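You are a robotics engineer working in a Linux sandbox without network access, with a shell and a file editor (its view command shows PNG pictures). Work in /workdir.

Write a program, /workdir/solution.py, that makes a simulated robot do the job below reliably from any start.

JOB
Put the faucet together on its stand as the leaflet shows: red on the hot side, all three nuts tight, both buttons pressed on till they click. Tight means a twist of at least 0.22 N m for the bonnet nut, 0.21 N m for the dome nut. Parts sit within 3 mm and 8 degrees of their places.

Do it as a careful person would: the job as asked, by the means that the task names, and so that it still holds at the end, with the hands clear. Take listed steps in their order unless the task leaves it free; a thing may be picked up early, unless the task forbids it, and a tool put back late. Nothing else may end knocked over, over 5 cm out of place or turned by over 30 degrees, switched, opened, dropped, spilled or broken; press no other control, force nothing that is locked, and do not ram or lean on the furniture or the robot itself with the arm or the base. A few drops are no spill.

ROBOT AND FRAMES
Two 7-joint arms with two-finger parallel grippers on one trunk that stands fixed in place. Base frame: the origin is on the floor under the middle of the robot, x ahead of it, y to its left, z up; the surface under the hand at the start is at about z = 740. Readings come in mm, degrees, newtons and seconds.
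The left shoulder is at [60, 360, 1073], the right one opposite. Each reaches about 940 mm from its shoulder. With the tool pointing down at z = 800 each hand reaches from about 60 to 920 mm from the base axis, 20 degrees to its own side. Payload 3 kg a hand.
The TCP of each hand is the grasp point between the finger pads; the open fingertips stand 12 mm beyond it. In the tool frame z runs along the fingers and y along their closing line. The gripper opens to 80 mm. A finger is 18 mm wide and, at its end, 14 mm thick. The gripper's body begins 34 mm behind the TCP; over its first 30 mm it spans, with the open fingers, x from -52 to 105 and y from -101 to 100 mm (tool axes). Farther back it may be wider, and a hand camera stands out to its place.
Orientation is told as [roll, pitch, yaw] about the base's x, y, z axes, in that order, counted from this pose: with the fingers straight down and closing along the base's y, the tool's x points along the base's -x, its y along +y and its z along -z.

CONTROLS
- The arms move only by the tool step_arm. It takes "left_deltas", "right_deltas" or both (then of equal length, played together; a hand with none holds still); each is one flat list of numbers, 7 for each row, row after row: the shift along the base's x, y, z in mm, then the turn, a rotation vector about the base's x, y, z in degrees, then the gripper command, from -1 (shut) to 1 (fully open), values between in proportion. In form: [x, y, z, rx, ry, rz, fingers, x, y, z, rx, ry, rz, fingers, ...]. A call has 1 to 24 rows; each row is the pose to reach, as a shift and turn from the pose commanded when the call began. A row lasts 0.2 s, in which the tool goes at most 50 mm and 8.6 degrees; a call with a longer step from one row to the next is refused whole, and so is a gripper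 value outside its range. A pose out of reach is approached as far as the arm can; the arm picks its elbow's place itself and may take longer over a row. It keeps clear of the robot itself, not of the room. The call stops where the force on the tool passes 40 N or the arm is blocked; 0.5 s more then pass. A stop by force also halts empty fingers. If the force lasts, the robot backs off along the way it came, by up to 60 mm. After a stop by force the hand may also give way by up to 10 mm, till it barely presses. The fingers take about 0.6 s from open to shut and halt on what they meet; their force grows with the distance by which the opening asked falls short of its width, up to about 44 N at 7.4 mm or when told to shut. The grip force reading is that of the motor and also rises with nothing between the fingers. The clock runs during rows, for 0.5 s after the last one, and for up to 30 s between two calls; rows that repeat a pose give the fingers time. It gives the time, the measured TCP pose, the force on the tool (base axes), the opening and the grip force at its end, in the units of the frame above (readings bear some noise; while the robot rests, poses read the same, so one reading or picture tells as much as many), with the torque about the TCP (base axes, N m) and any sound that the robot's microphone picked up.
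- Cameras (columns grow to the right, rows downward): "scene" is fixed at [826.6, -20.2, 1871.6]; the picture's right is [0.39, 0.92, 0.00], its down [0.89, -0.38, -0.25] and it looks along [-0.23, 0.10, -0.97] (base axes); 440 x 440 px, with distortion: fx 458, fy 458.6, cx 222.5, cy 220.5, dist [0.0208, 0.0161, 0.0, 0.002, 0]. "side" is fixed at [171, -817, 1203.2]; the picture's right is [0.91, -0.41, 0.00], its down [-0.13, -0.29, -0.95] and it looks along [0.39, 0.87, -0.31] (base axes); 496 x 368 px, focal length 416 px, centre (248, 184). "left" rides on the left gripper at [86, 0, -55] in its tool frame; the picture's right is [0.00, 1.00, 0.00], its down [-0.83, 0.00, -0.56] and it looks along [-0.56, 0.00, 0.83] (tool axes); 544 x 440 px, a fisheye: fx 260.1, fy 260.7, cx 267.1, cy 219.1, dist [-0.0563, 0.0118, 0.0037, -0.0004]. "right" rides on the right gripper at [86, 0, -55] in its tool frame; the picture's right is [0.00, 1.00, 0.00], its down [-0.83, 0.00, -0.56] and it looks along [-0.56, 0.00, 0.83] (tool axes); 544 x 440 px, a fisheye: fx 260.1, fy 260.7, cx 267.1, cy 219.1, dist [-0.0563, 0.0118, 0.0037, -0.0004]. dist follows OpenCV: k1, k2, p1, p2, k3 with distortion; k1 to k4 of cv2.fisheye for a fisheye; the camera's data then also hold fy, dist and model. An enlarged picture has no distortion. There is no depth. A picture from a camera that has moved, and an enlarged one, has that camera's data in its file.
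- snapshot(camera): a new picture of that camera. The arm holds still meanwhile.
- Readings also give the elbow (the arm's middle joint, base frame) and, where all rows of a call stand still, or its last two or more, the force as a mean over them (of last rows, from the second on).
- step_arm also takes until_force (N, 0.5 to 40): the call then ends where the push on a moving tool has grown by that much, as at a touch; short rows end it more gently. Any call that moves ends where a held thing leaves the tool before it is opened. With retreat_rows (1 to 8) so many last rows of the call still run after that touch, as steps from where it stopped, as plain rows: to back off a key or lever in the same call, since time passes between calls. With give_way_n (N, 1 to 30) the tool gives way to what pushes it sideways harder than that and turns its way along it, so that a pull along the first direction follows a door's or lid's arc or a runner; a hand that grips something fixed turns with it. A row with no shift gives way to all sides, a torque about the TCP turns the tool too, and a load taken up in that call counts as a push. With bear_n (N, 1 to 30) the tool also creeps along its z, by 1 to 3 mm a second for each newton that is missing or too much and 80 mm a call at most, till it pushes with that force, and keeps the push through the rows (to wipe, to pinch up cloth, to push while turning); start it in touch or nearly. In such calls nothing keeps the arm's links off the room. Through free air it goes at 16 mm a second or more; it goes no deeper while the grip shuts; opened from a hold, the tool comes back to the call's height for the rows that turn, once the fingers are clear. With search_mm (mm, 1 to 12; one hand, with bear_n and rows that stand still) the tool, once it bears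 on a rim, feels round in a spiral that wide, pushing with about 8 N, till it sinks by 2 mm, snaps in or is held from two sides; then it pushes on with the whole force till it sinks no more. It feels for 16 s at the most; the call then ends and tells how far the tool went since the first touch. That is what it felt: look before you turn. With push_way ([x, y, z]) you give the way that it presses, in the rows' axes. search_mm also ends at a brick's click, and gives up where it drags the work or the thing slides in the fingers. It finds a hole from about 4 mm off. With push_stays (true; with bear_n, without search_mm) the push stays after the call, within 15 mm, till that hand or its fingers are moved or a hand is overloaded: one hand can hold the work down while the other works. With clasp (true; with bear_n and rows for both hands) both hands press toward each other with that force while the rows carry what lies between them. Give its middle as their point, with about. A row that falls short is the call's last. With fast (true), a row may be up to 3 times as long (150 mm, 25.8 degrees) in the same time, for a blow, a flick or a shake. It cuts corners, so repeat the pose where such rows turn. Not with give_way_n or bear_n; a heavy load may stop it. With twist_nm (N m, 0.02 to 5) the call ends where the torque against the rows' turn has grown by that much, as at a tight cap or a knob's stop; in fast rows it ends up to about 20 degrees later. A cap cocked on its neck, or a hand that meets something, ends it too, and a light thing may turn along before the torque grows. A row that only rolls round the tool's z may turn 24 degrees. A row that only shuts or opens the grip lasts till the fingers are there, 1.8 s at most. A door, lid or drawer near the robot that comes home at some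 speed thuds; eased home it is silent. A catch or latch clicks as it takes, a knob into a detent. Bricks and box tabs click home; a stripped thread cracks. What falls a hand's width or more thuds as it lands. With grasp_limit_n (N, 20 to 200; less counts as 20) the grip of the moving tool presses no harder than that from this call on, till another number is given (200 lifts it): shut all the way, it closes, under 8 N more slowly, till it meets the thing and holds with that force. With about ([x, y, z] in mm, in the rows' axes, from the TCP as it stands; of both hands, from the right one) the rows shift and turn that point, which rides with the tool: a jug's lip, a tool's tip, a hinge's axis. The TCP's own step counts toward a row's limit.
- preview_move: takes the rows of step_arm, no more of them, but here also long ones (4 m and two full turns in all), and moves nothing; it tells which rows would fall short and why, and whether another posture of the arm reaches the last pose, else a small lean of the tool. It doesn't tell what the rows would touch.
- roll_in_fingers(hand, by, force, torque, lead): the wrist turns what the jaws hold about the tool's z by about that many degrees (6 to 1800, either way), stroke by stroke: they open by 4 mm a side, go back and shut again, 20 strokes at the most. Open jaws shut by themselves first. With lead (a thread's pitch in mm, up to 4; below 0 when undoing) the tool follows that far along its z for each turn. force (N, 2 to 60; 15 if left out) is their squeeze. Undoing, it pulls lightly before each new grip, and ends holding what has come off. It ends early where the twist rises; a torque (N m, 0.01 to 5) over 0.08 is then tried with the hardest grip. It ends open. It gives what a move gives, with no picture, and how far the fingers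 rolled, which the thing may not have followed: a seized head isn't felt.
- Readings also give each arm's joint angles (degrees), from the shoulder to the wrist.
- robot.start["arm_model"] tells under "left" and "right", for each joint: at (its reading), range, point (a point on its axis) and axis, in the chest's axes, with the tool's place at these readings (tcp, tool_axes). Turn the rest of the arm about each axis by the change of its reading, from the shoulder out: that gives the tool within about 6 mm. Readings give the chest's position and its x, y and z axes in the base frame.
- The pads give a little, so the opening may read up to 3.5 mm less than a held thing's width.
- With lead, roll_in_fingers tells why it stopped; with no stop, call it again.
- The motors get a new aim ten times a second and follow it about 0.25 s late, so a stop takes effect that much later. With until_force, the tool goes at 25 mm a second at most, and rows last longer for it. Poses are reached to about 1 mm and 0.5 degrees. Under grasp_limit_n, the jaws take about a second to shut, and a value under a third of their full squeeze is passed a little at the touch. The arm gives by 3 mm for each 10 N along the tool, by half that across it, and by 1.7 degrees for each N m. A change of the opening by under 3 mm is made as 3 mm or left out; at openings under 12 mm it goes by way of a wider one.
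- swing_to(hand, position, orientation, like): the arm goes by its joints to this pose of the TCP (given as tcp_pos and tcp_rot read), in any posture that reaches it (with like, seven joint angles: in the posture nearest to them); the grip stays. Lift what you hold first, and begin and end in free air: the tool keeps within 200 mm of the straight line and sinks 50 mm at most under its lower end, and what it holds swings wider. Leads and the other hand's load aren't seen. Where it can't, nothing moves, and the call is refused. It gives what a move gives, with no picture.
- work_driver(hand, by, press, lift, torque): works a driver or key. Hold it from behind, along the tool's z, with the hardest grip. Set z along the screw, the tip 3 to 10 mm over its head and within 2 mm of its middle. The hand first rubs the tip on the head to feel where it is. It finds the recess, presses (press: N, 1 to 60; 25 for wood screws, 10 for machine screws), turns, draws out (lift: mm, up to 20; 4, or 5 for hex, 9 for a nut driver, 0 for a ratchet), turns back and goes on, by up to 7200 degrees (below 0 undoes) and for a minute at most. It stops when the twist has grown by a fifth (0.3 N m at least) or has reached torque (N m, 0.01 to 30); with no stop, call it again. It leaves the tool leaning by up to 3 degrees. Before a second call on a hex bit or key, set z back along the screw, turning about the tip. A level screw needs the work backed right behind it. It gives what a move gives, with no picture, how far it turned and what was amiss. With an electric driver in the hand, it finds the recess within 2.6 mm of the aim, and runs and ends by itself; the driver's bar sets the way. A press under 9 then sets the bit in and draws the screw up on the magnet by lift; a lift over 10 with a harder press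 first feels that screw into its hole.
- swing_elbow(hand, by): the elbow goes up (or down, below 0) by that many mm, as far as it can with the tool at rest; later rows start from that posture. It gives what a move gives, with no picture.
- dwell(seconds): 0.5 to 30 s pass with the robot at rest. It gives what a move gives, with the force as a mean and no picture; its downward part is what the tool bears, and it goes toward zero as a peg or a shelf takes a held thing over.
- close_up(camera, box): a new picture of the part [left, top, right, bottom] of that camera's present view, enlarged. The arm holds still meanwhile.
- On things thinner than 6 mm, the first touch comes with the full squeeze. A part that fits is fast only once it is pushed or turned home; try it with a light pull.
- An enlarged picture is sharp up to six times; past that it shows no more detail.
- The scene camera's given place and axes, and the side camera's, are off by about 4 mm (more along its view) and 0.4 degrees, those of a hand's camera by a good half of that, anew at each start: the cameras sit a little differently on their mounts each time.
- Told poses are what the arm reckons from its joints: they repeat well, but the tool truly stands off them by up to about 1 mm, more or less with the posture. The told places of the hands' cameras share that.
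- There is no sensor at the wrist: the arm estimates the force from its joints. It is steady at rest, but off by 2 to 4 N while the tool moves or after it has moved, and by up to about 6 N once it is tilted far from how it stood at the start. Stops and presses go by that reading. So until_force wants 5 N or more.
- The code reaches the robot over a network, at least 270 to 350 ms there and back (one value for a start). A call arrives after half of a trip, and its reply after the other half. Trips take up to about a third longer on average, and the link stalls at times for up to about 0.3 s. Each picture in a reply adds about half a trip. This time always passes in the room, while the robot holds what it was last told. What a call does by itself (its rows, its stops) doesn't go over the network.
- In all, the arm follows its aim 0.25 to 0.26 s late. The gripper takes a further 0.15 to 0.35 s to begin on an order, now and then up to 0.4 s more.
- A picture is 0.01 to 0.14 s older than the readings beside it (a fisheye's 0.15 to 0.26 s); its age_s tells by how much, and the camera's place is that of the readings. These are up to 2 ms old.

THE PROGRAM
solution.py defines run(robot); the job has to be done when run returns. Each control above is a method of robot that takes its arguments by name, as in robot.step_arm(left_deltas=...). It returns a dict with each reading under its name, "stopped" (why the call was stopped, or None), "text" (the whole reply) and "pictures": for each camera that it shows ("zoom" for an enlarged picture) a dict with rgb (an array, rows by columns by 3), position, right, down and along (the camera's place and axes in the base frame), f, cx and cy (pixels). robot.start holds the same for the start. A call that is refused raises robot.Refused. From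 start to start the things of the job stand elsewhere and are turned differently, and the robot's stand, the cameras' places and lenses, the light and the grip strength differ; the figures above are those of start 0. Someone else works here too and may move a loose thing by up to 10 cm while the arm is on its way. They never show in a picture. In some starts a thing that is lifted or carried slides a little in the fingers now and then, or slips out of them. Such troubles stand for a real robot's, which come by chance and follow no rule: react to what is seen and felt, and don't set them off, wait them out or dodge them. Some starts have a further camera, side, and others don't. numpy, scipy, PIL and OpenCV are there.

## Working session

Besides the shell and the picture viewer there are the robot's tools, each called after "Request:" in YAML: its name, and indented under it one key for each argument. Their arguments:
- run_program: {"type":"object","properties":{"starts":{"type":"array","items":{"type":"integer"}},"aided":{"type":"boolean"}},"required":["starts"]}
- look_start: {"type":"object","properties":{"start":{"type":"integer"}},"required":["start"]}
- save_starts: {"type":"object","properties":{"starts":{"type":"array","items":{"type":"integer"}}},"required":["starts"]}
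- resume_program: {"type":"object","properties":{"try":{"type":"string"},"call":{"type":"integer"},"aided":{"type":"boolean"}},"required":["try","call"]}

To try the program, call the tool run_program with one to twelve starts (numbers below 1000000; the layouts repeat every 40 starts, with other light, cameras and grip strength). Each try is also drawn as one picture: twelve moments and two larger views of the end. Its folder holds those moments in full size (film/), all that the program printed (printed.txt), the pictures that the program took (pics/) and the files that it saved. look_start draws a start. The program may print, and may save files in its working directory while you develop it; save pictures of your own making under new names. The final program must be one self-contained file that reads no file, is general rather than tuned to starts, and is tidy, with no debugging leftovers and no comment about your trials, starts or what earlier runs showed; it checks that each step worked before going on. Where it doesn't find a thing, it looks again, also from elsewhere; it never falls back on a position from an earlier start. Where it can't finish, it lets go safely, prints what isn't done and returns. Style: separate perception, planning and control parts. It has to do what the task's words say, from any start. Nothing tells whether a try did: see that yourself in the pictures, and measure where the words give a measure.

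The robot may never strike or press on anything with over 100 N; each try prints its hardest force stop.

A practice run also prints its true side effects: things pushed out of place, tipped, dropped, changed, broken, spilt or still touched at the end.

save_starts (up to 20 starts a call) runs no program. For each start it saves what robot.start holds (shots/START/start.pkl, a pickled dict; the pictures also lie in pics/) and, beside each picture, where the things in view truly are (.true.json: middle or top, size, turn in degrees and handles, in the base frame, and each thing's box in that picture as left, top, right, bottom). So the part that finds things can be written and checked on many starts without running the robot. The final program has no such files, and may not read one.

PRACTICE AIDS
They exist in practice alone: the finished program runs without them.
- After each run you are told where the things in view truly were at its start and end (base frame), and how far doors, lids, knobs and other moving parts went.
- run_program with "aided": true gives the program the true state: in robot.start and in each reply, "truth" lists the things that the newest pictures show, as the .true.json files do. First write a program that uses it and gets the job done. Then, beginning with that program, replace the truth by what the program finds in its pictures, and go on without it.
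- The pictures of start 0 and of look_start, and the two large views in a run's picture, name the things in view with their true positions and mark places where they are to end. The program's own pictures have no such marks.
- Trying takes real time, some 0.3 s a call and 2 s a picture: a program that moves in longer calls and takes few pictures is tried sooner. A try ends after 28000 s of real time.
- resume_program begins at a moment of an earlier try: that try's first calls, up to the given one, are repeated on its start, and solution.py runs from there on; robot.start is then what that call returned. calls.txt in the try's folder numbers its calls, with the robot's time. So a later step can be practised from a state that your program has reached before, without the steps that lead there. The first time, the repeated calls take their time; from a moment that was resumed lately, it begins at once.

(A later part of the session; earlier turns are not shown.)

```bash
cd /workdir/dev; cat p4_planning.py
```

```text
# ======================================================================== planning

TRAVEL_Z = 898.0        # the hand and its load pass over everything on the table at this height
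MOST_STRETCH, EASY_STRETCH = 715.0, 660.0       # from the shoulder to the wrist
LEAST_STRETCH, CRAMPED_STRETCH = 220.0, 330.0
MOST_TWIST, EASY_TWIST = 152.0, 110.0           # of the last joint, from the middle of its range
LEAST_FLEX, EASY_FLEX = 22.0, 40.0              # between the forearm and the tool
LIGHT_PUSH, FIRM_PUSH = 10.0, 34.0
HOME = 2.3              # a part that is no farther than this from its place is home
QUARTER_TURN = 20.0     # the cost of leaving a part a quarter turn from upright
MAKESHIFT = 70.0        # the cost of letting go of a part so that it may tip over

# Where each part is gripped: the height of the TCP over the part's foot, and the part's width there.
GRIPS = {GASKET: (11.5, 55), PLATE: (14, 55), SEAT: (17, 20), BONNET: (18, 35), DOME: (14.5, 28), SLEEVE: (31, 45),
         HANDLE: (18, 40), ROD: (110, 14.6), SPOUT: (42, 30),
         **{shape: (48, 8) for shape in CARTRIDGES.values()}, **{shape: (14, 22) for shape in BUTTONS.values()}}


class Reach:
    """What an arm can reach with its elbow up."""
    UPPER_ARM, FOREARM, WRIST_LINK, HAND = 327.0, 393.0, 88.0, 207.0

    def __init__(self, start, side):
        model = start['arm_model'][side]
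        self.shoulder = np.array(start['chest position']) + np.array(model['point'][0]) @ start['chest axes']
        self.middle_twist = np.mean(model['range'][6]) * np.sign(np.dot(model['axis'][6], model['tool_axes'][2]) * -1)

    def bend(self, pose, swivel=0.0):
        """With the elbow swung so far aside: the wrist, the forearm's direction and that on to the tool's axis."""
        fingers = pose[:3, 2]
        wrist = flange = pose[:3, 3] - self.HAND * fingers
        for _ in range(3):
            stretch, way = np.linalg.norm(wrist - self.shoulder), unit(wrist - self.shoulder)
            cosine = (self.FOREARM ** 2 + stretch ** 2 - self.UPPER_ARM ** 2) / (2 * self.FOREARM * stretch)
            dip, aside = np.arccos(min(cosine, 1.0)) - np.radians(12), np.radians(swivel)
            down = unit(way * way[2] - Z)
            forearm = way * np.cos(dip) + (down * np.cos(aside) + np.cross(way, down) * np.sin(aside)) * np.sin(dip)
            link = unit(forearm - (forearm @ fingers) * fingers)
            wrist = flange - self.WRIST_LINK * link
        return wrist, forearm, link

    def posture(self, pose):
        """The stretch, the twist and the flex with which the arm holds the tool in a pose."""
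        wrist, forearm, link = self.bend(pose)
        twist = np.degrees(np.arctan2(np.cross(link, pose[:3, 0]) @ pose[:3, 2], -link @ pose[:3, 0]))
        flex = np.degrees(np.arccos(forearm @ pose[:3, 2])) * (link[:2] @ (wrist - self.shoulder)[:2] > 0)
        return np.linalg.norm(wrist - self.shoulder), wrap(twist - self.middle_twist), flex

    def limbs(self, pose):
        """The room that the wrist and the forearm may take, wherever the arm puts its elbow."""
        solids = []
        for swivel in (-32, 0, 32):
            wrist, forearm, link = self.bend(pose, swivel)
            hinge = np.cross(link, pose[:3, 2])
            solids += [Cylinder(wrist - 45 * hinge, wrist + 40 * hinge, 50),
                       Cylinder(wrist + 40 * hinge, wrist + 130 * hinge, 56),
                       Cylinder(wrist, wrist - 300 * forearm, 52),
                       Cylinder(wrist + 80 * hinge, wrist + 40 * hinge - 170 * forearm, 45),
                       Cylinder(wrist, wrist + (self.WRIST_LINK + 45) * link, 52)]
        return solids

    def cost(self, pose, room=0.0):
        """How awkward a pose is; infinite if it is out of reach or leaves less room than asked to twist."""
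        stretch, twist, flex = self.posture(pose)
        twist = abs(twist) + room
        if not LEAST_STRETCH < stretch < MOST_STRETCH or twist > MOST_TWIST or flex < LEAST_FLEX:
            return np.inf
        return (stretch / 600 + 3 * ramp(stretch, EASY_STRETCH, MOST_STRETCH)
                + 2 * ramp(stretch, CRAMPED_STRETCH, LEAST_STRETCH) + 2 * ramp(flex, EASY_FLEX, LEAST_FLEX)
                + twist / 200 + 2 * ramp(twist, EASY_TWIST, MOST_TWIST))

    def route(self, start, goal, step=45.0):
        """Poses along the straight line to a goal that turn the way round which the last joint allows."""
        first, last = start[:3, :3], goal[:3, :3]
        swing = rotvec_of(turn_between(first[:, 2], last[:, 2]))
        roll = rotvec_of(last @ (turn(swing) @ first).T) @ -last[:, 2]
        unrolled = self.posture(frame(goal[:3, 3], turn(swing) @ first))[1]
        drift = wrap(unrolled - self.posture(start)[1])
        wanted = self.posture(goal)[1] - self.posture(start)[1] - drift
        roll += 360 * round((wanted - roll) / 360) * (abs(roll) > 25)
        shift = goal[:3, 3] - start[:3, 3]
        count = int(np.ceil(max(1, np.linalg.norm(shift) / step, np.hypot(np.linalg.norm(swing), roll) / 8)))
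        return [frame(start[:3, 3] + share * shift, turn(share * swing) @ first @ turn(-Z * share * roll))
                for share in np.arange(1, count + 1) / count]


@dataclass(eq=False)
class Grasp:
    pose: np.ndarray        # of the tool, in the part's frame
    width: float
    cost: float = 0.0
    play: float = 12.0      # how much wider than the part the fingers open

    @property
    def opening(self):
        return self.width + self.play


def tool_pose(position, yaw=0.0, lean=0.0):
    """The tool pointing down, then leaning about its closing line (above 0: the camera rises)."""
    return frame(position, turn(Z * yaw) @ turn(Y * lean) @ TOOL_DOWN)


def plain_grasps(shape, spacing=15.0):
    """The grasps with which a part can be put in its place."""
    height, width = GRIPS[shape]
    if shape in (GASKET, PLATE):        # at the middle: held to one side, they wedge on the post
        return [Grasp(tool_pose((3.5, 0, height), yaw), width) for yaw in (90, -90)]
    if shape is SPOUT:                  # leaning away from the hand that holds the tube
        return [Grasp(tool_pose(Z * height, 180, -10), width)]
    return [Grasp(tool_pose(Z * height, yaw), width) for yaw in np.arange(0, 360, spacing)]


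def tube_grasp(spout, index=3, share=0.63, way=1, roll=0):
    """From above on a lying spout's tube; with way 1 the camera is on the outlet's side."""
    up, tube = Y * np.sign(spout.pose[2, 1]), SPOUT.solids[index]
    axes = np.stack([way * tube.axis, np.cross(-up, way * tube.axis), -up], 1)
    middle = frame(tube.start + share * (tube.end - tube.start), axes @ turn(X * roll))
    return Grasp(middle @ frame(Z * -4), 2 * tube.radius, abs(roll) / 10 + (index == 4))


def righting_grasps(shape):
    """From above on a part that has fallen over, with the closing line across its axis."""
    part = shape.part
    width = GRIPS[part][1]
    if shape.round:
        middle = frame(Z * min(part.height / 2, part.height - 8.5), turn(X * 180))
        return [Grasp(middle @ tool_pose(Z * 6, yaw), width) for yaw in range(0, 360, 15)]
    spots = [(11, 20), (40, 8)] if part in CARTRIDGES.values() else [(107 if part is ROD else part.height / 2, width)]
    return [Grasp(frame(Z * z, turn(X * -90)) @ tool_pose(Z * 6, yaw), width) for z, width in spots for yaw in (90, -90)]


def upright_grasps(thing):
    """All grasps from straight above with which a part can be taken from where it lies."""
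    if thing.shape is SPOUT:
        up = np.sign(thing.pose[2, 1])
        return [tube_grasp(thing, *spot, way, roll) for spot in ((2, 0.45), (2, 0.8), (3, 0.5), (4, 0.5))
                for way in (1, -1) for roll in (0, 15, -15)] + \
               [Grasp(frame((0, 4 * up, 24.5), np.stack([way * up * X, way * Z, -up * Y], 1)), 49, 1.0) for way in (1, -1)]
    if thing.shape in (GASKET, PLATE):      # across the strip, or over one end with a finger in the big hole
        height, width = GRIPS[thing.shape]
        return [Grasp(tool_pose((3.5, y, height), yaw), width, abs(y) / 40)
                for y in (-60, -48, -24, 0, 24, 48, 60) for yaw in (90, -90)] + \
               [Grasp(tool_pose((0, y, height + 1), yaw), 20.5, 3.0, 8.5) for y in (72.5, -72.5) for yaw in (0, 180)]
    return righting_grasps(thing.shape) if thing.shape.tumbled_from else plain_grasps(thing.shape, 7.5)


def leaned(grasp, lean, corner):
    """The grasp, leaning about its closing line, and holding so many mm toward the pads' lower corners."""
    pad = frame((np.sign(lean) * corner, 0, max(6, 5 + abs(lean) / 12 + corner / 4)))
    return replace(grasp, pose=grasp.pose @ frame(Z * 6, turn(Y * lean)) @ inverse(pad),
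                   cost=grasp.cost + abs(lean) / 10 + 2 * (corner > 2))


def off_the_floor(thing, grasp):
    """The grasp, drawn back as far as the hand needs to stay off what a part lies on; none if that is too far."""
    floor = thing.skin[:, 2].min() + 1.5
    if thing.shape.leans or thing.shape is ROD or floor < TABLE_Z + 5:
        floor = TABLE_Z
    rise = max(0.0, floor + 1 - lowest_point(thing.pose @ grasp.pose, grasp.opening))
    if rise < (3.5 if thing.shape.part.round else 6):
        return replace(grasp, pose=shifted(grasp.pose, thing.pose[2, :3] * rise))
    return None


def carrying_grasps(thing):
    """All grasps with which a part can be taken from where it lies, leaning ones too."""
    leans = [(0, 0)] + [(way * angle, 2 * (angle > 30)) for angle in range(12, 53, 4) for way in (1, -1)]
    leans += [(way * angle, 5) for angle in (32, 36, 40) for way in (1, -1) if thing.shape.height > 15]
    grasps = [off_the_floor(thing, leaned(grasp, *lean)) for grasp in upright_grasps(thing) for lean in leans]
    return [grasp for grasp in grasps if grasp]


def fetching_grasps(thing):
    """The grasps with which a part can be taken on its way to the faucet."""
    if thing.shape is ROD:
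        return carrying_grasps(thing)
    if thing.shape.part is ROD:     # leaning back over its knob
        return [grasp for grasp in carrying_grasps(thing) if grasp.pose[2, 2] < -0.6]
    if thing.shape.tumbled_from:
        return []
    return [tube_grasp(thing)] if thing.shape is SPOUT else plain_grasps(thing.shape)


def shifting_grasps(thing):
    """The grasps with which a part can be set down elsewhere; those that right a fallen one cost least."""
    if thing.shape is ROD:
        return []
    if not thing.shape.tumbled_from:
        return carrying_grasps(thing)
    return [replace(grasp, cost=grasp.cost + cheapest(ways_to_rest(thing.shape, grasp))[0])
            for grasp in carrying_grasps(thing)]


def next_grasps(shape, rest):
    """If a part is let go on its side in a pose over the origin: how it then lies, and the grasps that right it."""
    for thing in at_rest(Thing(shape, shifted(rest, Z * TABLE_Z))):
        if thing.shape in ON_ITS_SIDE.values():
            grasps = [grasp for grasp in fetching_grasps(thing) or shifting_grasps(thing) if grasp.cost < QUARTER_TURN]
            return Thing(thing.shape, shifted(thing.pose, -Z * TABLE_Z)), grasps
    return None, []


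class Obstacles:
    """The things around a place, as points, also lowered: what comes from above has to pass them."""
    DROPS = (0, 12, 25, 50, 80, 120)

    def __init__(self, things, place, span=260):
        self.things, self.points, self.owners = things, np.zeros((0, 3)), np.zeros(0, int)
        for index, thing in enumerate(things):
            skin = thing.skin[np.linalg.norm(thing.skin[:, :2] - place[:2], axis=1) < span]
            if len(skin):
                points = np.vstack([skin - Z * drop for drop in self.DROPS])
                points = points[points[:, 2] > TABLE_Z]
                points = points[np.unique(np.rint(points / 3) @ [1, 1e3, 1e6], return_index=True)[1]]
                self.points = np.vstack([self.points, points])
                self.owners = np.append(self.owners, np.full(len(points), index))

    def clearance(self, body, above=-np.inf):
        """How near a body comes to the points above a height (30 at most), and to which thing."""
        local = carry(inverse(body.pose), self.points)
        best, owner = 30.0, None
        for solid in body.shape.solids:
            low, high = solid.bounds
            near = np.all((local > low - best) & (local < high + best), 1) & (self.points[:, 2] > above)
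            if near.any():
                distances = solid.distance(local[near])
                if distances.min() < best:
                    best, owner = distances.min(), self.things[self.owners[near][distances.argmin()]]
        return best, owner

    @cached_property
    def tall(self):
        points = np.vstack([thing.skin for thing in self.things] + [np.zeros((0, 3))])
        return points[points[:, 2] > TABLE_Z + 25]

    def meet(self, solids):
        """Whether the table or something tall, near or far, touches one of the solids."""
        for solid in solids:
            low, high = solid.bounds
            near = self.tall[np.all((self.tall > low - 2) & (self.tall < high + 2), 1)]
            if low[2] < TABLE_Z + 15 or np.any(solid.distance(near) < 2):
                return True
        return False

    def hide(self, tool, point):
        """Whether something stands between the hand's camera and a point."""
        ray = point + np.linspace(0.1, 1, 25)[:, None] * (carry(tool, (86, 0, -55)) - point)
        return any(thing.distance(ray).min() < 0 for thing in self.things)


def crowding(clearance):
    return np.inf if clearance < 1.5 else 4 * ramp(-clearance, -12, -1.5) ** 2


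def corners_of(solids):
    return np.vstack([np.stack(np.meshgrid(*np.transpose(solid.bounds)), -1).reshape(-1, 3) for solid in solids])


FINGER_CORNERS, PALM_CORNERS = corners_of(gripper(0).solids[:3]), corners_of(PALM[:-1])


def lowest_point(pose, opening):
    """The height of the fingertips, or of the hand's body with 4 mm to spare."""
    fingers = np.vstack([(FINGER_CORNERS + Y * opening / 2) * (1, way, 1) for way in (1, -1)])
    return pose[2, 3] + min((fingers @ pose[2, :3]).min(), (PALM_CORNERS @ pose[2, :3]).min() - 4)


def rate_grasps(reach, thing, grasps, obstacles, enough=6):
    """The best of the grasps that are free and in reach, with their whole costs; also the things in the way."""
    costs = [grasp.cost + max(reach.cost(thing.pose @ grasp.pose),
                              reach.cost(at_height(thing.pose @ grasp.pose, TRAVEL_Z + 30))) for grasp in grasps]
    rated, blockers = [], []
    for index in np.argsort(costs):
        if costs[index] == np.inf or (len(rated) >= enough and costs[index] > rated[enough - 1].cost):
            break
        grasp = grasps[index]
        tool = thing.pose @ grasp.pose
        for play in (12, 5) if grasp.play == 12 else [grasp.play]:
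            clearance, blocker = obstacles.clearance(Thing(gripper(grasp.width + play), tool))
            if clearance > 4:
                break
        if crowding(clearance) == np.inf:
< truncated lines 284-291 >
...bstacles, room=0.0):
    """How awkward it is to come down to a pose, and to twist by room degrees either way there."""
    cost = max(reach.cost(tool, room), reach.cost(shifted(tool, Z * 100), room))
    if cost == np.inf or lowest_point(tool, opening) < TABLE_Z - 1 or obstacles.meet(reach.limbs(tool)):
        return np.inf
    hands = [Thing(gripper(opening), shifted(tool, Z) @ frame(rotation=turn(Z * twist))) for twist in {-room, 0, room}]
    return cost + crowding(min(obstacles.clearance(hand)[0] for hand in hands) + 1.5)


def ways_to_rest(shape, grasp):
    """(cost, pose) in which a part can be let go over the table's origin with the hand clear of it, the best first.

    A part may be let go a little high or tilted. Failing all else, it is let go with the tool upright.
    """
    part, closing = shape.part, grasp.pose[:3, 1]
    rests = [(0, rest[:3, :3]) for rest in part.rests if part is not ROD]
    if part.round:
        rests += [(QUARTER_TURN, turn(X * 90) @ turn(Z * (way - heading(closing)))) for way in (0, 180)]
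    if part in EITHER_WAY_UP or part in UPSIDE_DOWN:
        rests.append((2 * QUARTER_TURN * (part in UPSIDE_DOWN), turn(X * 180)))
    tilts = [(abs(tilt) / 3, turn(closing * tilt)) for tilt in ((0, 5, -5, 10, -10, 14, -14) if part.round else (0,))]
    choices = [(cost + more, rest @ tilt) for cost, rest in rests for more, tilt in tilts]
    ways = []
    for cost, rotation in [*choices, (MAKESHIFT, TOOL_DOWN @ grasp.pose[:3, :3].T)]:
        if rotation[2] @ grasp.pose[:3, 2] < -0.4:
            pose = centred(shape, frame(-Z * (part.skin @ rotation[2]).min(), rotation))
            rise = max(0.0, -lowest_point(pose @ grasp.pose, grasp.opening))
            if rise < 6:
                ways.append((cost + rise / 2, shifted(pose, Z * rise)))
    return sorted(ways, key=lambda way: way[0])


def travel_height(tool, load=None):
    """The height of the TCP at which the hand, turned like this, and its load pass over everything."""
    lowest = lowest_point(tool, 40)
    if load is not None:
        lowest = min(lowest, carry(tool, load.skin)[:, 2].min())
    return TRAVEL_Z + tool[2, 3] - lowest


@dataclass(eq=False)
class Step:
    """A step of the leaflet. Heights are over the deck."""
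    title: str
    shape: Shape
    place: tuple            # of the part's foot, in the stand's frame
    entry: float            # from this height down, its foot may touch the stand
    caught: float           # below this height, it has found its way in
    release: float          # the hand takes it down to this height, or as far as it goes
    top: float              # the height of the face that is pressed once it is home
    straddle: float = 0.0   # the opening of the fingers that press it
    force: float = LIGHT_PUSH
    screwed: bool = False
    clicks: bool = False

    @property
    def part(self):
        return Thing(self.shape, frame(self.place))

    @property
    def leeway(self):
        """How far above its place the part may be felt and yet be driven home; a seat would only wedge."""
        return HOME if self.shape is SEAT else self.caught - self.place[2] + 1


def both_sides(title, shapes, foot, *numbers, **more):
    return [Step(f'{title} on the {side} side', shape, (0, y, foot), *numbers, **more)
            for side, y, shape in zip(('hot', 'cold'), (VALVE_Y, -VALVE_Y), shapes)]


STEPS = [
    Step('the gasket', GASKET, (0, 0, 0), 75, 72, 28.7, 3, 21, FIRM_PUSH),
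    Step('the deck plate', PLATE, (0, 0, 3), 75, 28.8, 27, 13, 21),
    *both_sides('the valve seat', [SEAT] * 2, 4, 30, 27.3, 25, VALVE_TOP),
    *both_sides('the cartridge', CARTRIDGES.values(), 14, 30, 28.5, 12, 73, force=FIRM_PUSH),
    *both_sides('the bonnet nut', [BONNET] * 2, 21.5, 73, 29, 24, 37.5, 14, screwed=True),
    Step('the spout', SPOUT, (0, 0, 13.5), 75, 16.5, 11.5, 63, 20),
    Step('the dome nut', DOME, (0, 0, 63), 75, 74, 70, 81, screwed=True),
    *both_sides('the trim sleeve', [SLEEVE] * 2, 13, 73, 17, 11, 43, 14),
    *both_sides('the handle', [HANDLE] * 2, 43, 73, 47, 41, 67, 14),
    *both_sides('the button', BUTTONS.values(), 68, 73, 72, 66.5, 79, force=FIRM_PUSH, clicks=True),
    Step('the lift rod', ROD, (ROD_X, 0, -12), 32, -8, -14, 104),
]


@dataclass(eq=False)
class Errand:
    """A hand takes a part with a grasp."""
    cost: float
    side: str
    thing: Thing
    grasp: Grasp


def cheapest(options):
    """Of (cost, ...) entries the one that costs least; an infinite cost if there is none."""
    return min(options, key=lambda option: option[0], default=(np.inf, None))


def opposite(side):
    return 'right' if side == 'left' else 'left'


class Planner:
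    """Chooses hands, grasps and poses from what is known of the scene."""

    def __init__(self, scene, reaches):
        self.scene, self.reaches = scene, reaches
        self.failures = []      # the tool's poses in which grasps have gone wrong

    def obstacles(self, side, place, without=None, more=()):
        return Obstacles([*self.scene.things(side, without), *more], place)

    def grasps(self, side, thing, grasps, more=()):
        for tool in self.failures:
            grasps = [replace(grasp, cost=grasp.cost + 5 * alike(thing.pose @ grasp.pose, tool, 15, 25))
                      for grasp in grasps]
        return rate_grasps(self.reaches[side], thing, grasps, self.obstacles(side, thing.position, thing, more))

    def goal(self, side, step, grasp, thing=None):
        """(cost, pose) in which a hand best brings a part to its place."""
        stand = self.scene.stand[side]
        goals = [stand @ frame((*step.place[:2], max(step.release, step.place[2]) + 2))]
        if step.shape.round:
            own = heading(-grasp.pose[:3, 0])
            goals = [goals[0] @ frame(rotation=turn(Z * (yaw - own))) for yaw in range(0, 360, 30)]
        obstacles = Obstacles(self.scene.things(side, thing, STEPS.index(step)), goals[0][:3, 3])
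        return cheapest([(tool_cost(self.reaches[side], goal @ grasp.pose, grasp.width + 7, obstacles, 45 * step.screwed)
                          + 2 * obstacles.hide(goal @ grasp.pose, goal[:3, 3] + Z * step.shape.height), goal)
                         for goal in goals])

    def meeting(self, side, grasp):
        """(cost, pose) in which a hand that holds the spout's tube best offers the hub to the other hand."""
        outward, up = (1 if side == 'left' else -1), -np.sign(grasp.pose[1, 2])
        axes = np.stack([up * outward * X, up * unit((0, outward, 1)), unit((0, -outward, 1))], 1)
        poses = [frame((x, 0, 1010), turn(Z * yaw) @ axes) @ frame((40, 0, -40))
                 for x in (500, 560) for yaw in range(-30, 31, 15)]
        taking = plain_grasps(SPOUT)[0].pose
        return cheapest([(self.reaches[side].cost(pose @ grasp.pose) + self.reaches[opposite(side)].cost(pose @ taking),
                          pose) for pose in poses])

    def fetching(self, step):
        """The best errand that gets a step's part to its place, if there is one."""
        errands = []
        for thing in self.scene.lying(step.shape):
            for side in self.reaches:
                grasps = self.grasps(side, thing, fetching_grasps(thing))[0]
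                for grasp in grasps[:1] if step.shape.round and step.shape is not ROD else grasps:
                    if thing.shape is SPOUT:
                        rest = self.meeting(side, grasp)[0] + self.goal(opposite(side), step, plain_grasps(SPOUT)[0], thing)[0]
                    else:
                        rest = self.goal(side, step, grasp, thing)[0]
                    errands.append(Errand(grasp.cost + rest, side, thing, grasp))
        return min((errand for errand in errands if errand.cost < np.inf), key=lambda errand: errand.cost, default=None)

    def faucet(self, side, steps):
        """The parts that some steps put on the stand."""
        return [Thing(step.shape, self.scene.stand[side] @ step.part.pose) for step in steps]

    def free_spots(self, side, thing):
        """Places in front of the robot with room for a part and a hand, the best first."""
        others = [*self.scene.things(side, thing), *self.faucet(side, STEPS)]
        taken = cKDTree(np.vstack([other.skin[:, :2] for other in others]))
        spots = np.stack(np.meshgrid(np.arange(410, 680, 20), np.arange(-420, 421, 20), [TABLE_Z]), -1).reshape(-1, 3)
        room = taken.query(spots[:, :2])[0] - np.linalg.norm((thing.shape.skin - thing.shape.middle)[:, :2], axis=1).max()
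        costs = np.abs(spots[:, 1]) / 200 + np.abs(spots[:, 0] - 450) / 200 - np.minimum(room, 70) / 25
        useful = (room > 15) & (np.linalg.norm(spots - thing.middle, axis=1) > 60)
        chosen = []
        for spot in spots[useful][np.argsort(costs[useful])]:
            if all(np.linalg.norm(spot - other) > 45 for other in chosen):
                chosen.append(spot)
        return chosen[:20]

    def resting_place(self, side, thing, grasp):
        """(cost, pose) in which a hand best lets go of a part on the table, or of the rod in its holder."""
        holders = [other.pose for other in self.scene.furniture if other.shape is HOLDER]
        if thing.shape is ROD and holders:
            poses = [holders[0] @ frame(ROD_SOCKET, turn(Z * yaw)) for yaw in range(0, 360, 30)]
            return cheapest([(self.reaches[side].cost(pose @ grasp.pose), pose) for pose in poses])
        spots = self.free_spots(side, thing)
        yaws = range(-60, 61, 30) if thing.shape is SPOUT else range(0, 360, 30)
        for price, rest in ways_to_rest(thing.shape, grasp):
            fallen, sequels = next_grasps(thing.shape, rest)
            for spot in spots:
                obstacles = self.obstacles(side, spot, thing)
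                options = []
                for place in [frame(spot, turn(Z * yaw)) for yaw in yaws]:
                    cost = price + tool_cost(self.reaches[side], place @ rest @ grasp.pose, grasp.opening, obstacles)
                    if sequels and cost < np.inf:
                        then = Thing(fallen.shape, place @ fallen.pose)
                        cost += min([sequel.cost / 2 for reach in self.reaches.values()
                                     for sequel in rate_grasps(reach, then, sequels, obstacles, 1)[0]], default=np.inf)
                    options.append((cost, place @ rest))
                if cheapest(options)[0] < np.inf:
                    return cheapest(options)
        return np.inf, None

    def shifting(self, things, depth=2):
        """The best errand that moves one of the things to a free spot, or else one of those in their way."""
        errands, blockers = [], []
        for thing in things:
            for side in self.reaches:
                grasps, in_the_way = self.grasps(side, thing, shifting_grasps(thing))
                blockers += in_the_way
                for grasp in grasps:
                    cost = self.resting_place(side, thing, grasp)[0]
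                    if cost < MAKESHIFT:
                        errands.append(Errand(grasp.cost + cost, side, thing, grasp))
                        break
        blockers = [thing for thing in self.scene.loose if thing in blockers and thing.shape not in (ROD, GASKET)]
        if not errands and blockers and depth:
            return self.shifting(blockers, depth - 1)
        return min(errands, key=lambda errand: errand.cost, default=None)

    def shut_in(self):
        """The loose parts that no hand could fetch when their turn comes, with the faucet as it will then be."""
        order, things = [step.shape for step in STEPS], []
        for thing in self.scene.loose:
            index = order.index(thing.shape.part)
            later = [other for other in self.scene.loose
                     if other is not thing and order.index(other.shape.part) >= index]
            for side, reach in self.reaches.items():
                then = [Thing(STAND, self.scene.stand[side]), *self.faucet(side, STEPS[:index]), *self.scene.furniture]
                if rate_grasps(reach, thing, fetching_grasps(thing), Obstacles(then + later, thing.position), 1)[0]:
                    break
            else:
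                things.append(thing)
        return things

    def way_out(self, side, thing):
        """The least level shift that takes a lying part out from under the deck's edge."""
        stand = self.scene.stand[side]
        skin, (low, high) = carry(inverse(stand), thing.skin), STAND.solids[0].bounds
        skin = skin[skin[:, 2] < low[2]]
        shifts = [length * way for length in range(0, 60, 3) for way in (X, -X, Y, -Y)]
        return next((stand[:3, :3] @ shift for shift in shifts
                     if not np.all((skin + shift > low - 2.5)[:, :2] & (skin + shift < high + 2.5)[:, :2], 1).any()), 0 * X)

    def at_the_post(self, tools, opening):
        """(cost, side, pose): the best hand and the best of some poses, given in the stand's frame."""
        options = []
        for side, reach in self.reaches.items():
            stand = self.scene.stand[side]
            obstacles = Obstacles(self.scene.furniture + self.scene.loose, stand[:3, 3])
            options += [(tool_cost(reach, stand @ tool, opening, obstacles) + index / 100, side, stand @ tool)
                        for index, tool in enumerate(tools)]
        return cheapest(options)

    def holding(self, step, foot):
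        """(cost, side, pose) in which a hand best holds a round part in its place, with its foot at a height."""
        grasp = plain_grasps(step.shape)[0]
        goals = {side: self.goal(side, step, grasp) for side in self.reaches}
        return cheapest([(cost, side, at_height(goal, self.scene.stand[side][2, 3] + foot) @ grasp.pose)
                         for side, (cost, goal) in goals.items()])

    def pressing(self, step, nudge=0.0):
        """(cost, side, pose) in which a hand's fingertips best press on a part that is home.

        A strip is pressed so far from its middle line: that frees one that has rolled and jammed.
        """
        if step.shape in (GASKET, PLATE):       # leaning, so that the hand's body clears the post
            return self.at_the_post([tool_pose((nudge, 0, step.top), yaw, 45) @ frame((9, 0, -FINGERTIP))
                                     for yaw in (180, 165, 195, 0, 15, -15)], step.straddle)
        options = []
        for side, reach in self.reaches.items():
            spot = self.scene.stand[side] @ frame((*step.place[:2], step.top))
            obstacles = Obstacles([thing for thing in self.scene.things(side)
                                   if thing.shape is STAND and step.place[1] or apart(thing.pose, spot) > 10], spot[:3, 3])
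            tools = [spot @ tool_pose(Z * FINGERTIP, yaw) for yaw in range(0, 360, 30)]
            options += [(tool_cost(reach, tool, step.straddle, obstacles) + index / 100, side, tool)
                        for index, tool in enumerate(tools)]
        return cheapest(options)
```

```bash
cd /workdir/dev; ls ../runs/057_start12 | head -30; grep -a -v "^ *$" ../runs/057_start12/printed.txt | cut -c1-200 | head -30; cat rv.py; cat xdrop.py
```

```text
calls.txt
film
film.png
pics
printed.txt
replies.txt
solution.py
v053.jpg
v055.jpg
v058.jpg
v072.jpg
v074.jpg
v077.jpg
v091.jpg
v093.jpg
v096.jpg
v110.jpg
v112.jpg
v115.jpg
v129.jpg
v131.jpg
v134.jpg
v144.jpg
v175.jpg
v177.jpg
v180.jpg
v195.jpg
v197.jpg
v200.jpg
v215.jpg
inject [3, 6, 10]
[30] calibrated right stand@[675.4  50.5 790. ] y-0.1 t0.0 s0.89 6
[44] calibrated left stand@[675.8  49.1 790. ] y0.1 t0.0 s0.75 6
[44] survey; missing ['trim sleeve'] 3
[44] pick gasket@[702.6 331.7 756. ] y7.2 t1.4 s0.73 left yaw -83 lean 1 cost 3.87
[52]   gripped 54.30 24.2
[53]   in hand gasket@[702.5 330.3 758. ] y6.7 t0.2 s0.95 shift [-0.69 -0.59  0.42] turn 0.49 err [ 1.  -1.3 -0.5] tilt 0
[55]   in hand gasket@[701.9 331.4 788. ] y6.7 t0.2 s0.91 shift [0.57 0.06 0.43] turn 0.08 err [ 0.4 -1.2 -0.5] tilt 0
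[55] set down at [407.65 -18.07 740.  ]
[58]   in hand gasket@[408.1 -17.4 800.4] y-30.0 t0.4 s0.89 shift [ 0.63 -0.2  -0.45] turn 0.09 err [-0.9 -1.1 -0.1] tilt 0
[60]     drive [-0.53 -0.56  4.2 ] [-0.8  0.6 -0.1]
[62] pick gasket@[407.7 -18.1 740. ] y-30.0 t0.0 s0.00 right yaw 60 lean 0 cost 2.09
[71]   gripped 54.60 24.2
[72]   in hand gasket@[408.2 -16.7 739.6] y-30.1 t0.1 s0.64 shift [-0.15 -0.34 -0.14] turn 0.15 err [ 1.2  0.5 -0.9] tilt 0
[74]   in hand gasket@[408.1 -16.6 769. ] y-30.1 t0.3 s0.62 shift [-0.58  0.35  0.06] turn 0.06 err [ 1.1  0.6 -0.5] tilt 0
[74] set down at [407.  240.5 740. ]
[77]   in hand gasket@[408.4 239.9 800.1] y0.1 t0.1 s0.64 shift [ 0.88 -0.6   0.04] turn 0.05 err [ 0.9  0.9 -0.4] tilt 0
[79]     drive [0.1  0.63 2.5 ] [ 1.5 -0.3  1.2]
[81] pick gasket@[407.  240.5 740. ] y0.0 t0.0 s0.00 right yaw 90 lean 0 cost 1.95
[90]   gripped 54.60 24.0
[91]   in hand gasket@[407.7 241.5 739.6] y-0.0 t0.3 s0.55 shift [-0.3  -0.62  0.14] turn 0.29 err [ 0.2  1.5 -0.9] tilt 0
[93]   in hand gasket@[407.6 241.6 770.4] y-0.1 t0.3 s0.63 shift [0.14 0.19 0.2 ] turn 0.08 err [ 1.1  0.6 -0.1] tilt 0
[93] set down at [407.  -19.5 740. ]
[96]   in hand gasket@[406.7 -20.4 799.6] y0.1 t0.2 s0.65 shift [ 0.06 -0.17 -0.13] turn 0.02 err [ 1.2  0.6 -1. ] tilt 0
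[98]     drive [-0.02  0.68  2.45] [0.4 0.3 2.1]
[100] pick gasket@[407.  -19.5 740. ] y0.0 t0.0 s0.00 right yaw 90 lean 0 cost 1.95
[109]   gripped 54.60 23.8
[110]   in hand gasket@[407.  -19.2 739.7] y-0.0 t0.2 s0.58 shift [ 0.18 -0.44  0.02] turn 0.22 err [ 0.5  0.9 -0.8] tilt 0
[112]   in hand gasket@[407.4 -19.3 769.7] y-0.0 t0.2 s0.64 shift [-0.37  0.15  0.36] turn 0.04 err [ 0.9  0.7 -0.8] tilt 0
[112] set down at [407.  240.5 740. ]
from off import *
import json,re
def pic(run,n):
    calls=[int(l.split()[0]) for l in open('/workdir/runs/%s/replies.txt'%run,errors='ignore') if ' close_up ' in l]
    f=sorted(glob.glob('/workdir/runs/%s/pics/*_zoom.json'%run),key=lambda x:int(x.split('/')[-1].split('_')[0]))[calls.index(n)]
    j={k:np.array(v) if isinstance(v,list) else v for k,v in json.load(open(f)).items()}; j['rgb']=np.array(Image.open(f.replace('.json','.png')).convert('RGB')); return j
def state(run,n,side):
    last=None
    for l in open('/workdir/runs/%s/replies.txt'%run,errors='ignore'):
        m=re.match(r'(\d+) (?:step_arm|swing_to) (.) .*-> (\[.*?\]) (\[.*?\]) F.*? o([\d.]+) ',l)
        if m and int(m[1])<=n and m[2]==side[0]: last=m
    return frame(eval(last[3]),Rotation.from_euler('xyz',eval(last[4]),degrees=True).as_matrix()@TOOL_DOWN),float(last[5])
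def view(job,run,n,side):
    pose,o=state(run,n,side); return View(pic(run,n),job.arm(side).camera,Thing(gripper(o),pose))
def run(robot):
    job, m = begin(robot)
    rng = np.random.default_rng(int(robot.start['right_tcp_pos'][0] * 10) + SEED)
    plan = set(rng.choice([1, 2, 3, 4, 5, 6, 7, 9, 10, 11, 12, 13, 14, 15], 3, replace=False).tolist())
    if rng.random() < 0.6: plan.add(16)
    if rng.random() < 0.4: plan.add(0)
    print('inject', sorted(plan))
    original = Job.hover
    def hover(self, arm, step):
        k = STEPS.index(step)
        if k in plan:
            plan.remove(k)
            d = (self.scene.stand[arm.side] @ step.part.pose - arm.aim)[:3, 3] * (X + Y); dist = min(rng.uniform(20, 230), np.linalg.norm(d))
            try: arm.travel(shifted(at_height(arm.aim, travel_height(arm.aim, arm.load)), unit(d) * dist))
            except Shortfall: pass
            load = arm.load; arm.open(arm.opening + 8); arm.shut(); arm.load = load
            log('INJECTED', step.title, arm.pose[:3, 3], 'short of place by', np.linalg.norm(d) - dist); save(self, 'drop%d' % k)
            raise Trouble('injected drop')
        return original(self, arm, step)
    Job.hover = hover
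    try:
        undone = job.assemble()
        try: job.attempt(job.withdraw)
        except Trouble: pass
        print(' ' * 4000); print('UNDONE', [s.title for s in undone][:2], 'clock', job.link.readings['clock'])
    except Exception as e:
        import traceback; print(traceback.format_exc()); print(' ' * 4000); print('CRASH', repr(e)[:200])
SEED = 0
```

```bash
cd /workdir/dev; cat t44.py; cat viz.py | head -50; head -50 ../runs/057_start12/calls.txt | cut -c1-100 | awk '{printf "%s | ", $0} NR%4==0 {print ""}'; ls ../runs/057_start12/pics | head -5
```

```text
from rv import *
import time
job,_=ck('046_start10','step1')
run='047_start15'
S=Scene(); P=Planner(S,{a.side:a.reach for a in job.arms})
st=frame((625,-98.6,790),turn(Z*-0.2)); S.stand={'left':st,'right':st}
for a in job.arms: a.camera=Camera()
V=[view(job,run,n,'left' if n<66 else 'right') for n in (59,61,63,65,68,70,72,74)]
for a,vs in zip(job.arms,(V[:4],V[4:])): a.camera.table_colour=np.median([v.rgb[::4,::4] for v in vs],axis=(0,1,2))
M=Mosaic(V); S.take_stock('right',M); S.expect_rod(); print([s.name for s in S.missing()],len(S.furniture))
t0=time.time(); fits=slanting_fits(GASKET,M,S.things('right')); print(time.time()-t0)
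for t in fits: print(t.middle, heading(t.pose[:,1]), tilt_of(t.pose), t.score)
F=recognise_strays({GASKET:1},M,S.things('right')); print([(t.middle,t.score) for t in F])
sheet([overlay(V[k],F,crop=1.6,size=500,gamma=1.5) for k in (2,6)],2)
S.loose+=F
e=P.fetching(STEPS[0]); print(e and (e.side,e.cost)); e=P.shifting(F); print(e and (e.side,e.cost,e.grasp.pose))
from lib import *
from PIL import Image
def overlay(view,things,screens=(),crop=None,size=None,gamma=1):
    im=(255*(view.rgb/255)**(1/gamma)).astype(np.uint8)
    pts=[Trace(view,t,screens).pixels for t in things]
    allp=np.vstack(pts) if pts and sum(map(len,pts)) else np.array([[0,0],[543,543.]])
    if crop is None: x0,y0,w=0,0,im.shape[1]
    else:
        c=(allp.min(0)+allp.max(0))/2; w=(allp.max(0)-allp.min(0)).max()*crop; x0,y0=c-w/2
    size=size or int(w); k=size/w
    im=cv2.warpAffine(im,np.array([[k,0,-x0*k],[0,k,-y0*k]],float),(size,size),flags=cv2.INTER_CUBIC)
    for P in pts:
        for u in P: cv2.circle(im,tuple((((u-[x0,y0])*k)*16).astype(int).tolist()),10,(255,0,255),-1,cv2.LINE_AA,4)
    return im
def sheet(ims,cols,out='/tmp/m1.png'):
    h,w=ims[0].shape[:2]; rows=(len(ims)+cols-1)//cols; M=np.zeros((rows*h,cols*w,3),np.uint8)
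    for k,im in enumerate(ims): M[k//cols*h:k//cols*h+h,k%cols*w:k%cols*w+w]=cv2.resize(im,(w,h))
    Image.fromarray(M).save(out)
def ortho(view,pose,half,size=600,z=0,gamma=1.3,step=10):
    t=np.linspace(-half,half,size); xx,yy=np.meshgrid(t,-t)
    P=carry(pose,np.stack([xx,yy,xx*0+z],-1)); im=sample(view.rgb,view.project(P)[0]); im=(255*(im/255)**(1/gamma)).astype(np.uint8)
    for g in np.arange(-200,201,step):
        if abs(g)<half:
            for h in np.arange(-200,201,step):
                u=int(round((g+half)/(2*half)*(size-1))); v=int(round((half-h)/(2*half)*(size-1)))
                cv2.circle(im,(u,v),2 if g==0 or h==0 else 1,(255,0,255),-1)
    return im
1 2.9 s step_arm | 2 5.1 s step_arm | 3 5.4 s close_up | 4 7.6 s step_arm | 
5 7.9 s close_up | 6 10.3 s step_arm | 7 10.6 s close_up | 8 12.6 s step_arm | 
9 12.9 s close_up | 10 16.4 s step_arm | 11 18.8 s step_arm | 12 19.1 s close_up | 
13 21.4 s step_arm | 14 21.7 s close_up | 15 24.9 s step_arm | 16 25.2 s close_up | 
17 27.9 s step_arm | 18 28.2 s close_up | 19 34.6 s step_arm | 20 35.0 s close_up | 
21 37.3 s step_arm | 22 37.6 s close_up | 23 41.8 s step_arm | 24 42.1 s close_up | 
25 43.7 s step_arm | 26 44.0 s close_up | 27 47.2 s step_arm | 28 47.5 s close_up | 
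29 49.0 s step_arm | 30 49.3 s close_up | 31 55.2 s step_arm | 32 56.5 s step_arm | 
33 60.5 s step_arm | 34 60.8 s close_up | 35 63.1 s step_arm | 36 63.5 s close_up | 
37 66.9 s step_arm | 38 67.3 s close_up | 39 68.8 s step_arm | 40 69.2 s close_up | 
41 72.3 s step_arm | 42 72.7 s close_up | 43 74.8 s step_arm | 44 75.1 s close_up | 
45 108.5 s step_arm | 46 108.8 s close_up | 47 109.4 s close_up | 48 112.3 s step_arm | 
49 112.7 s close_up | 50 114.6 s step_arm | 000_left.json
000_left.png
000_right.json
000_right.png
000_scene.json
```

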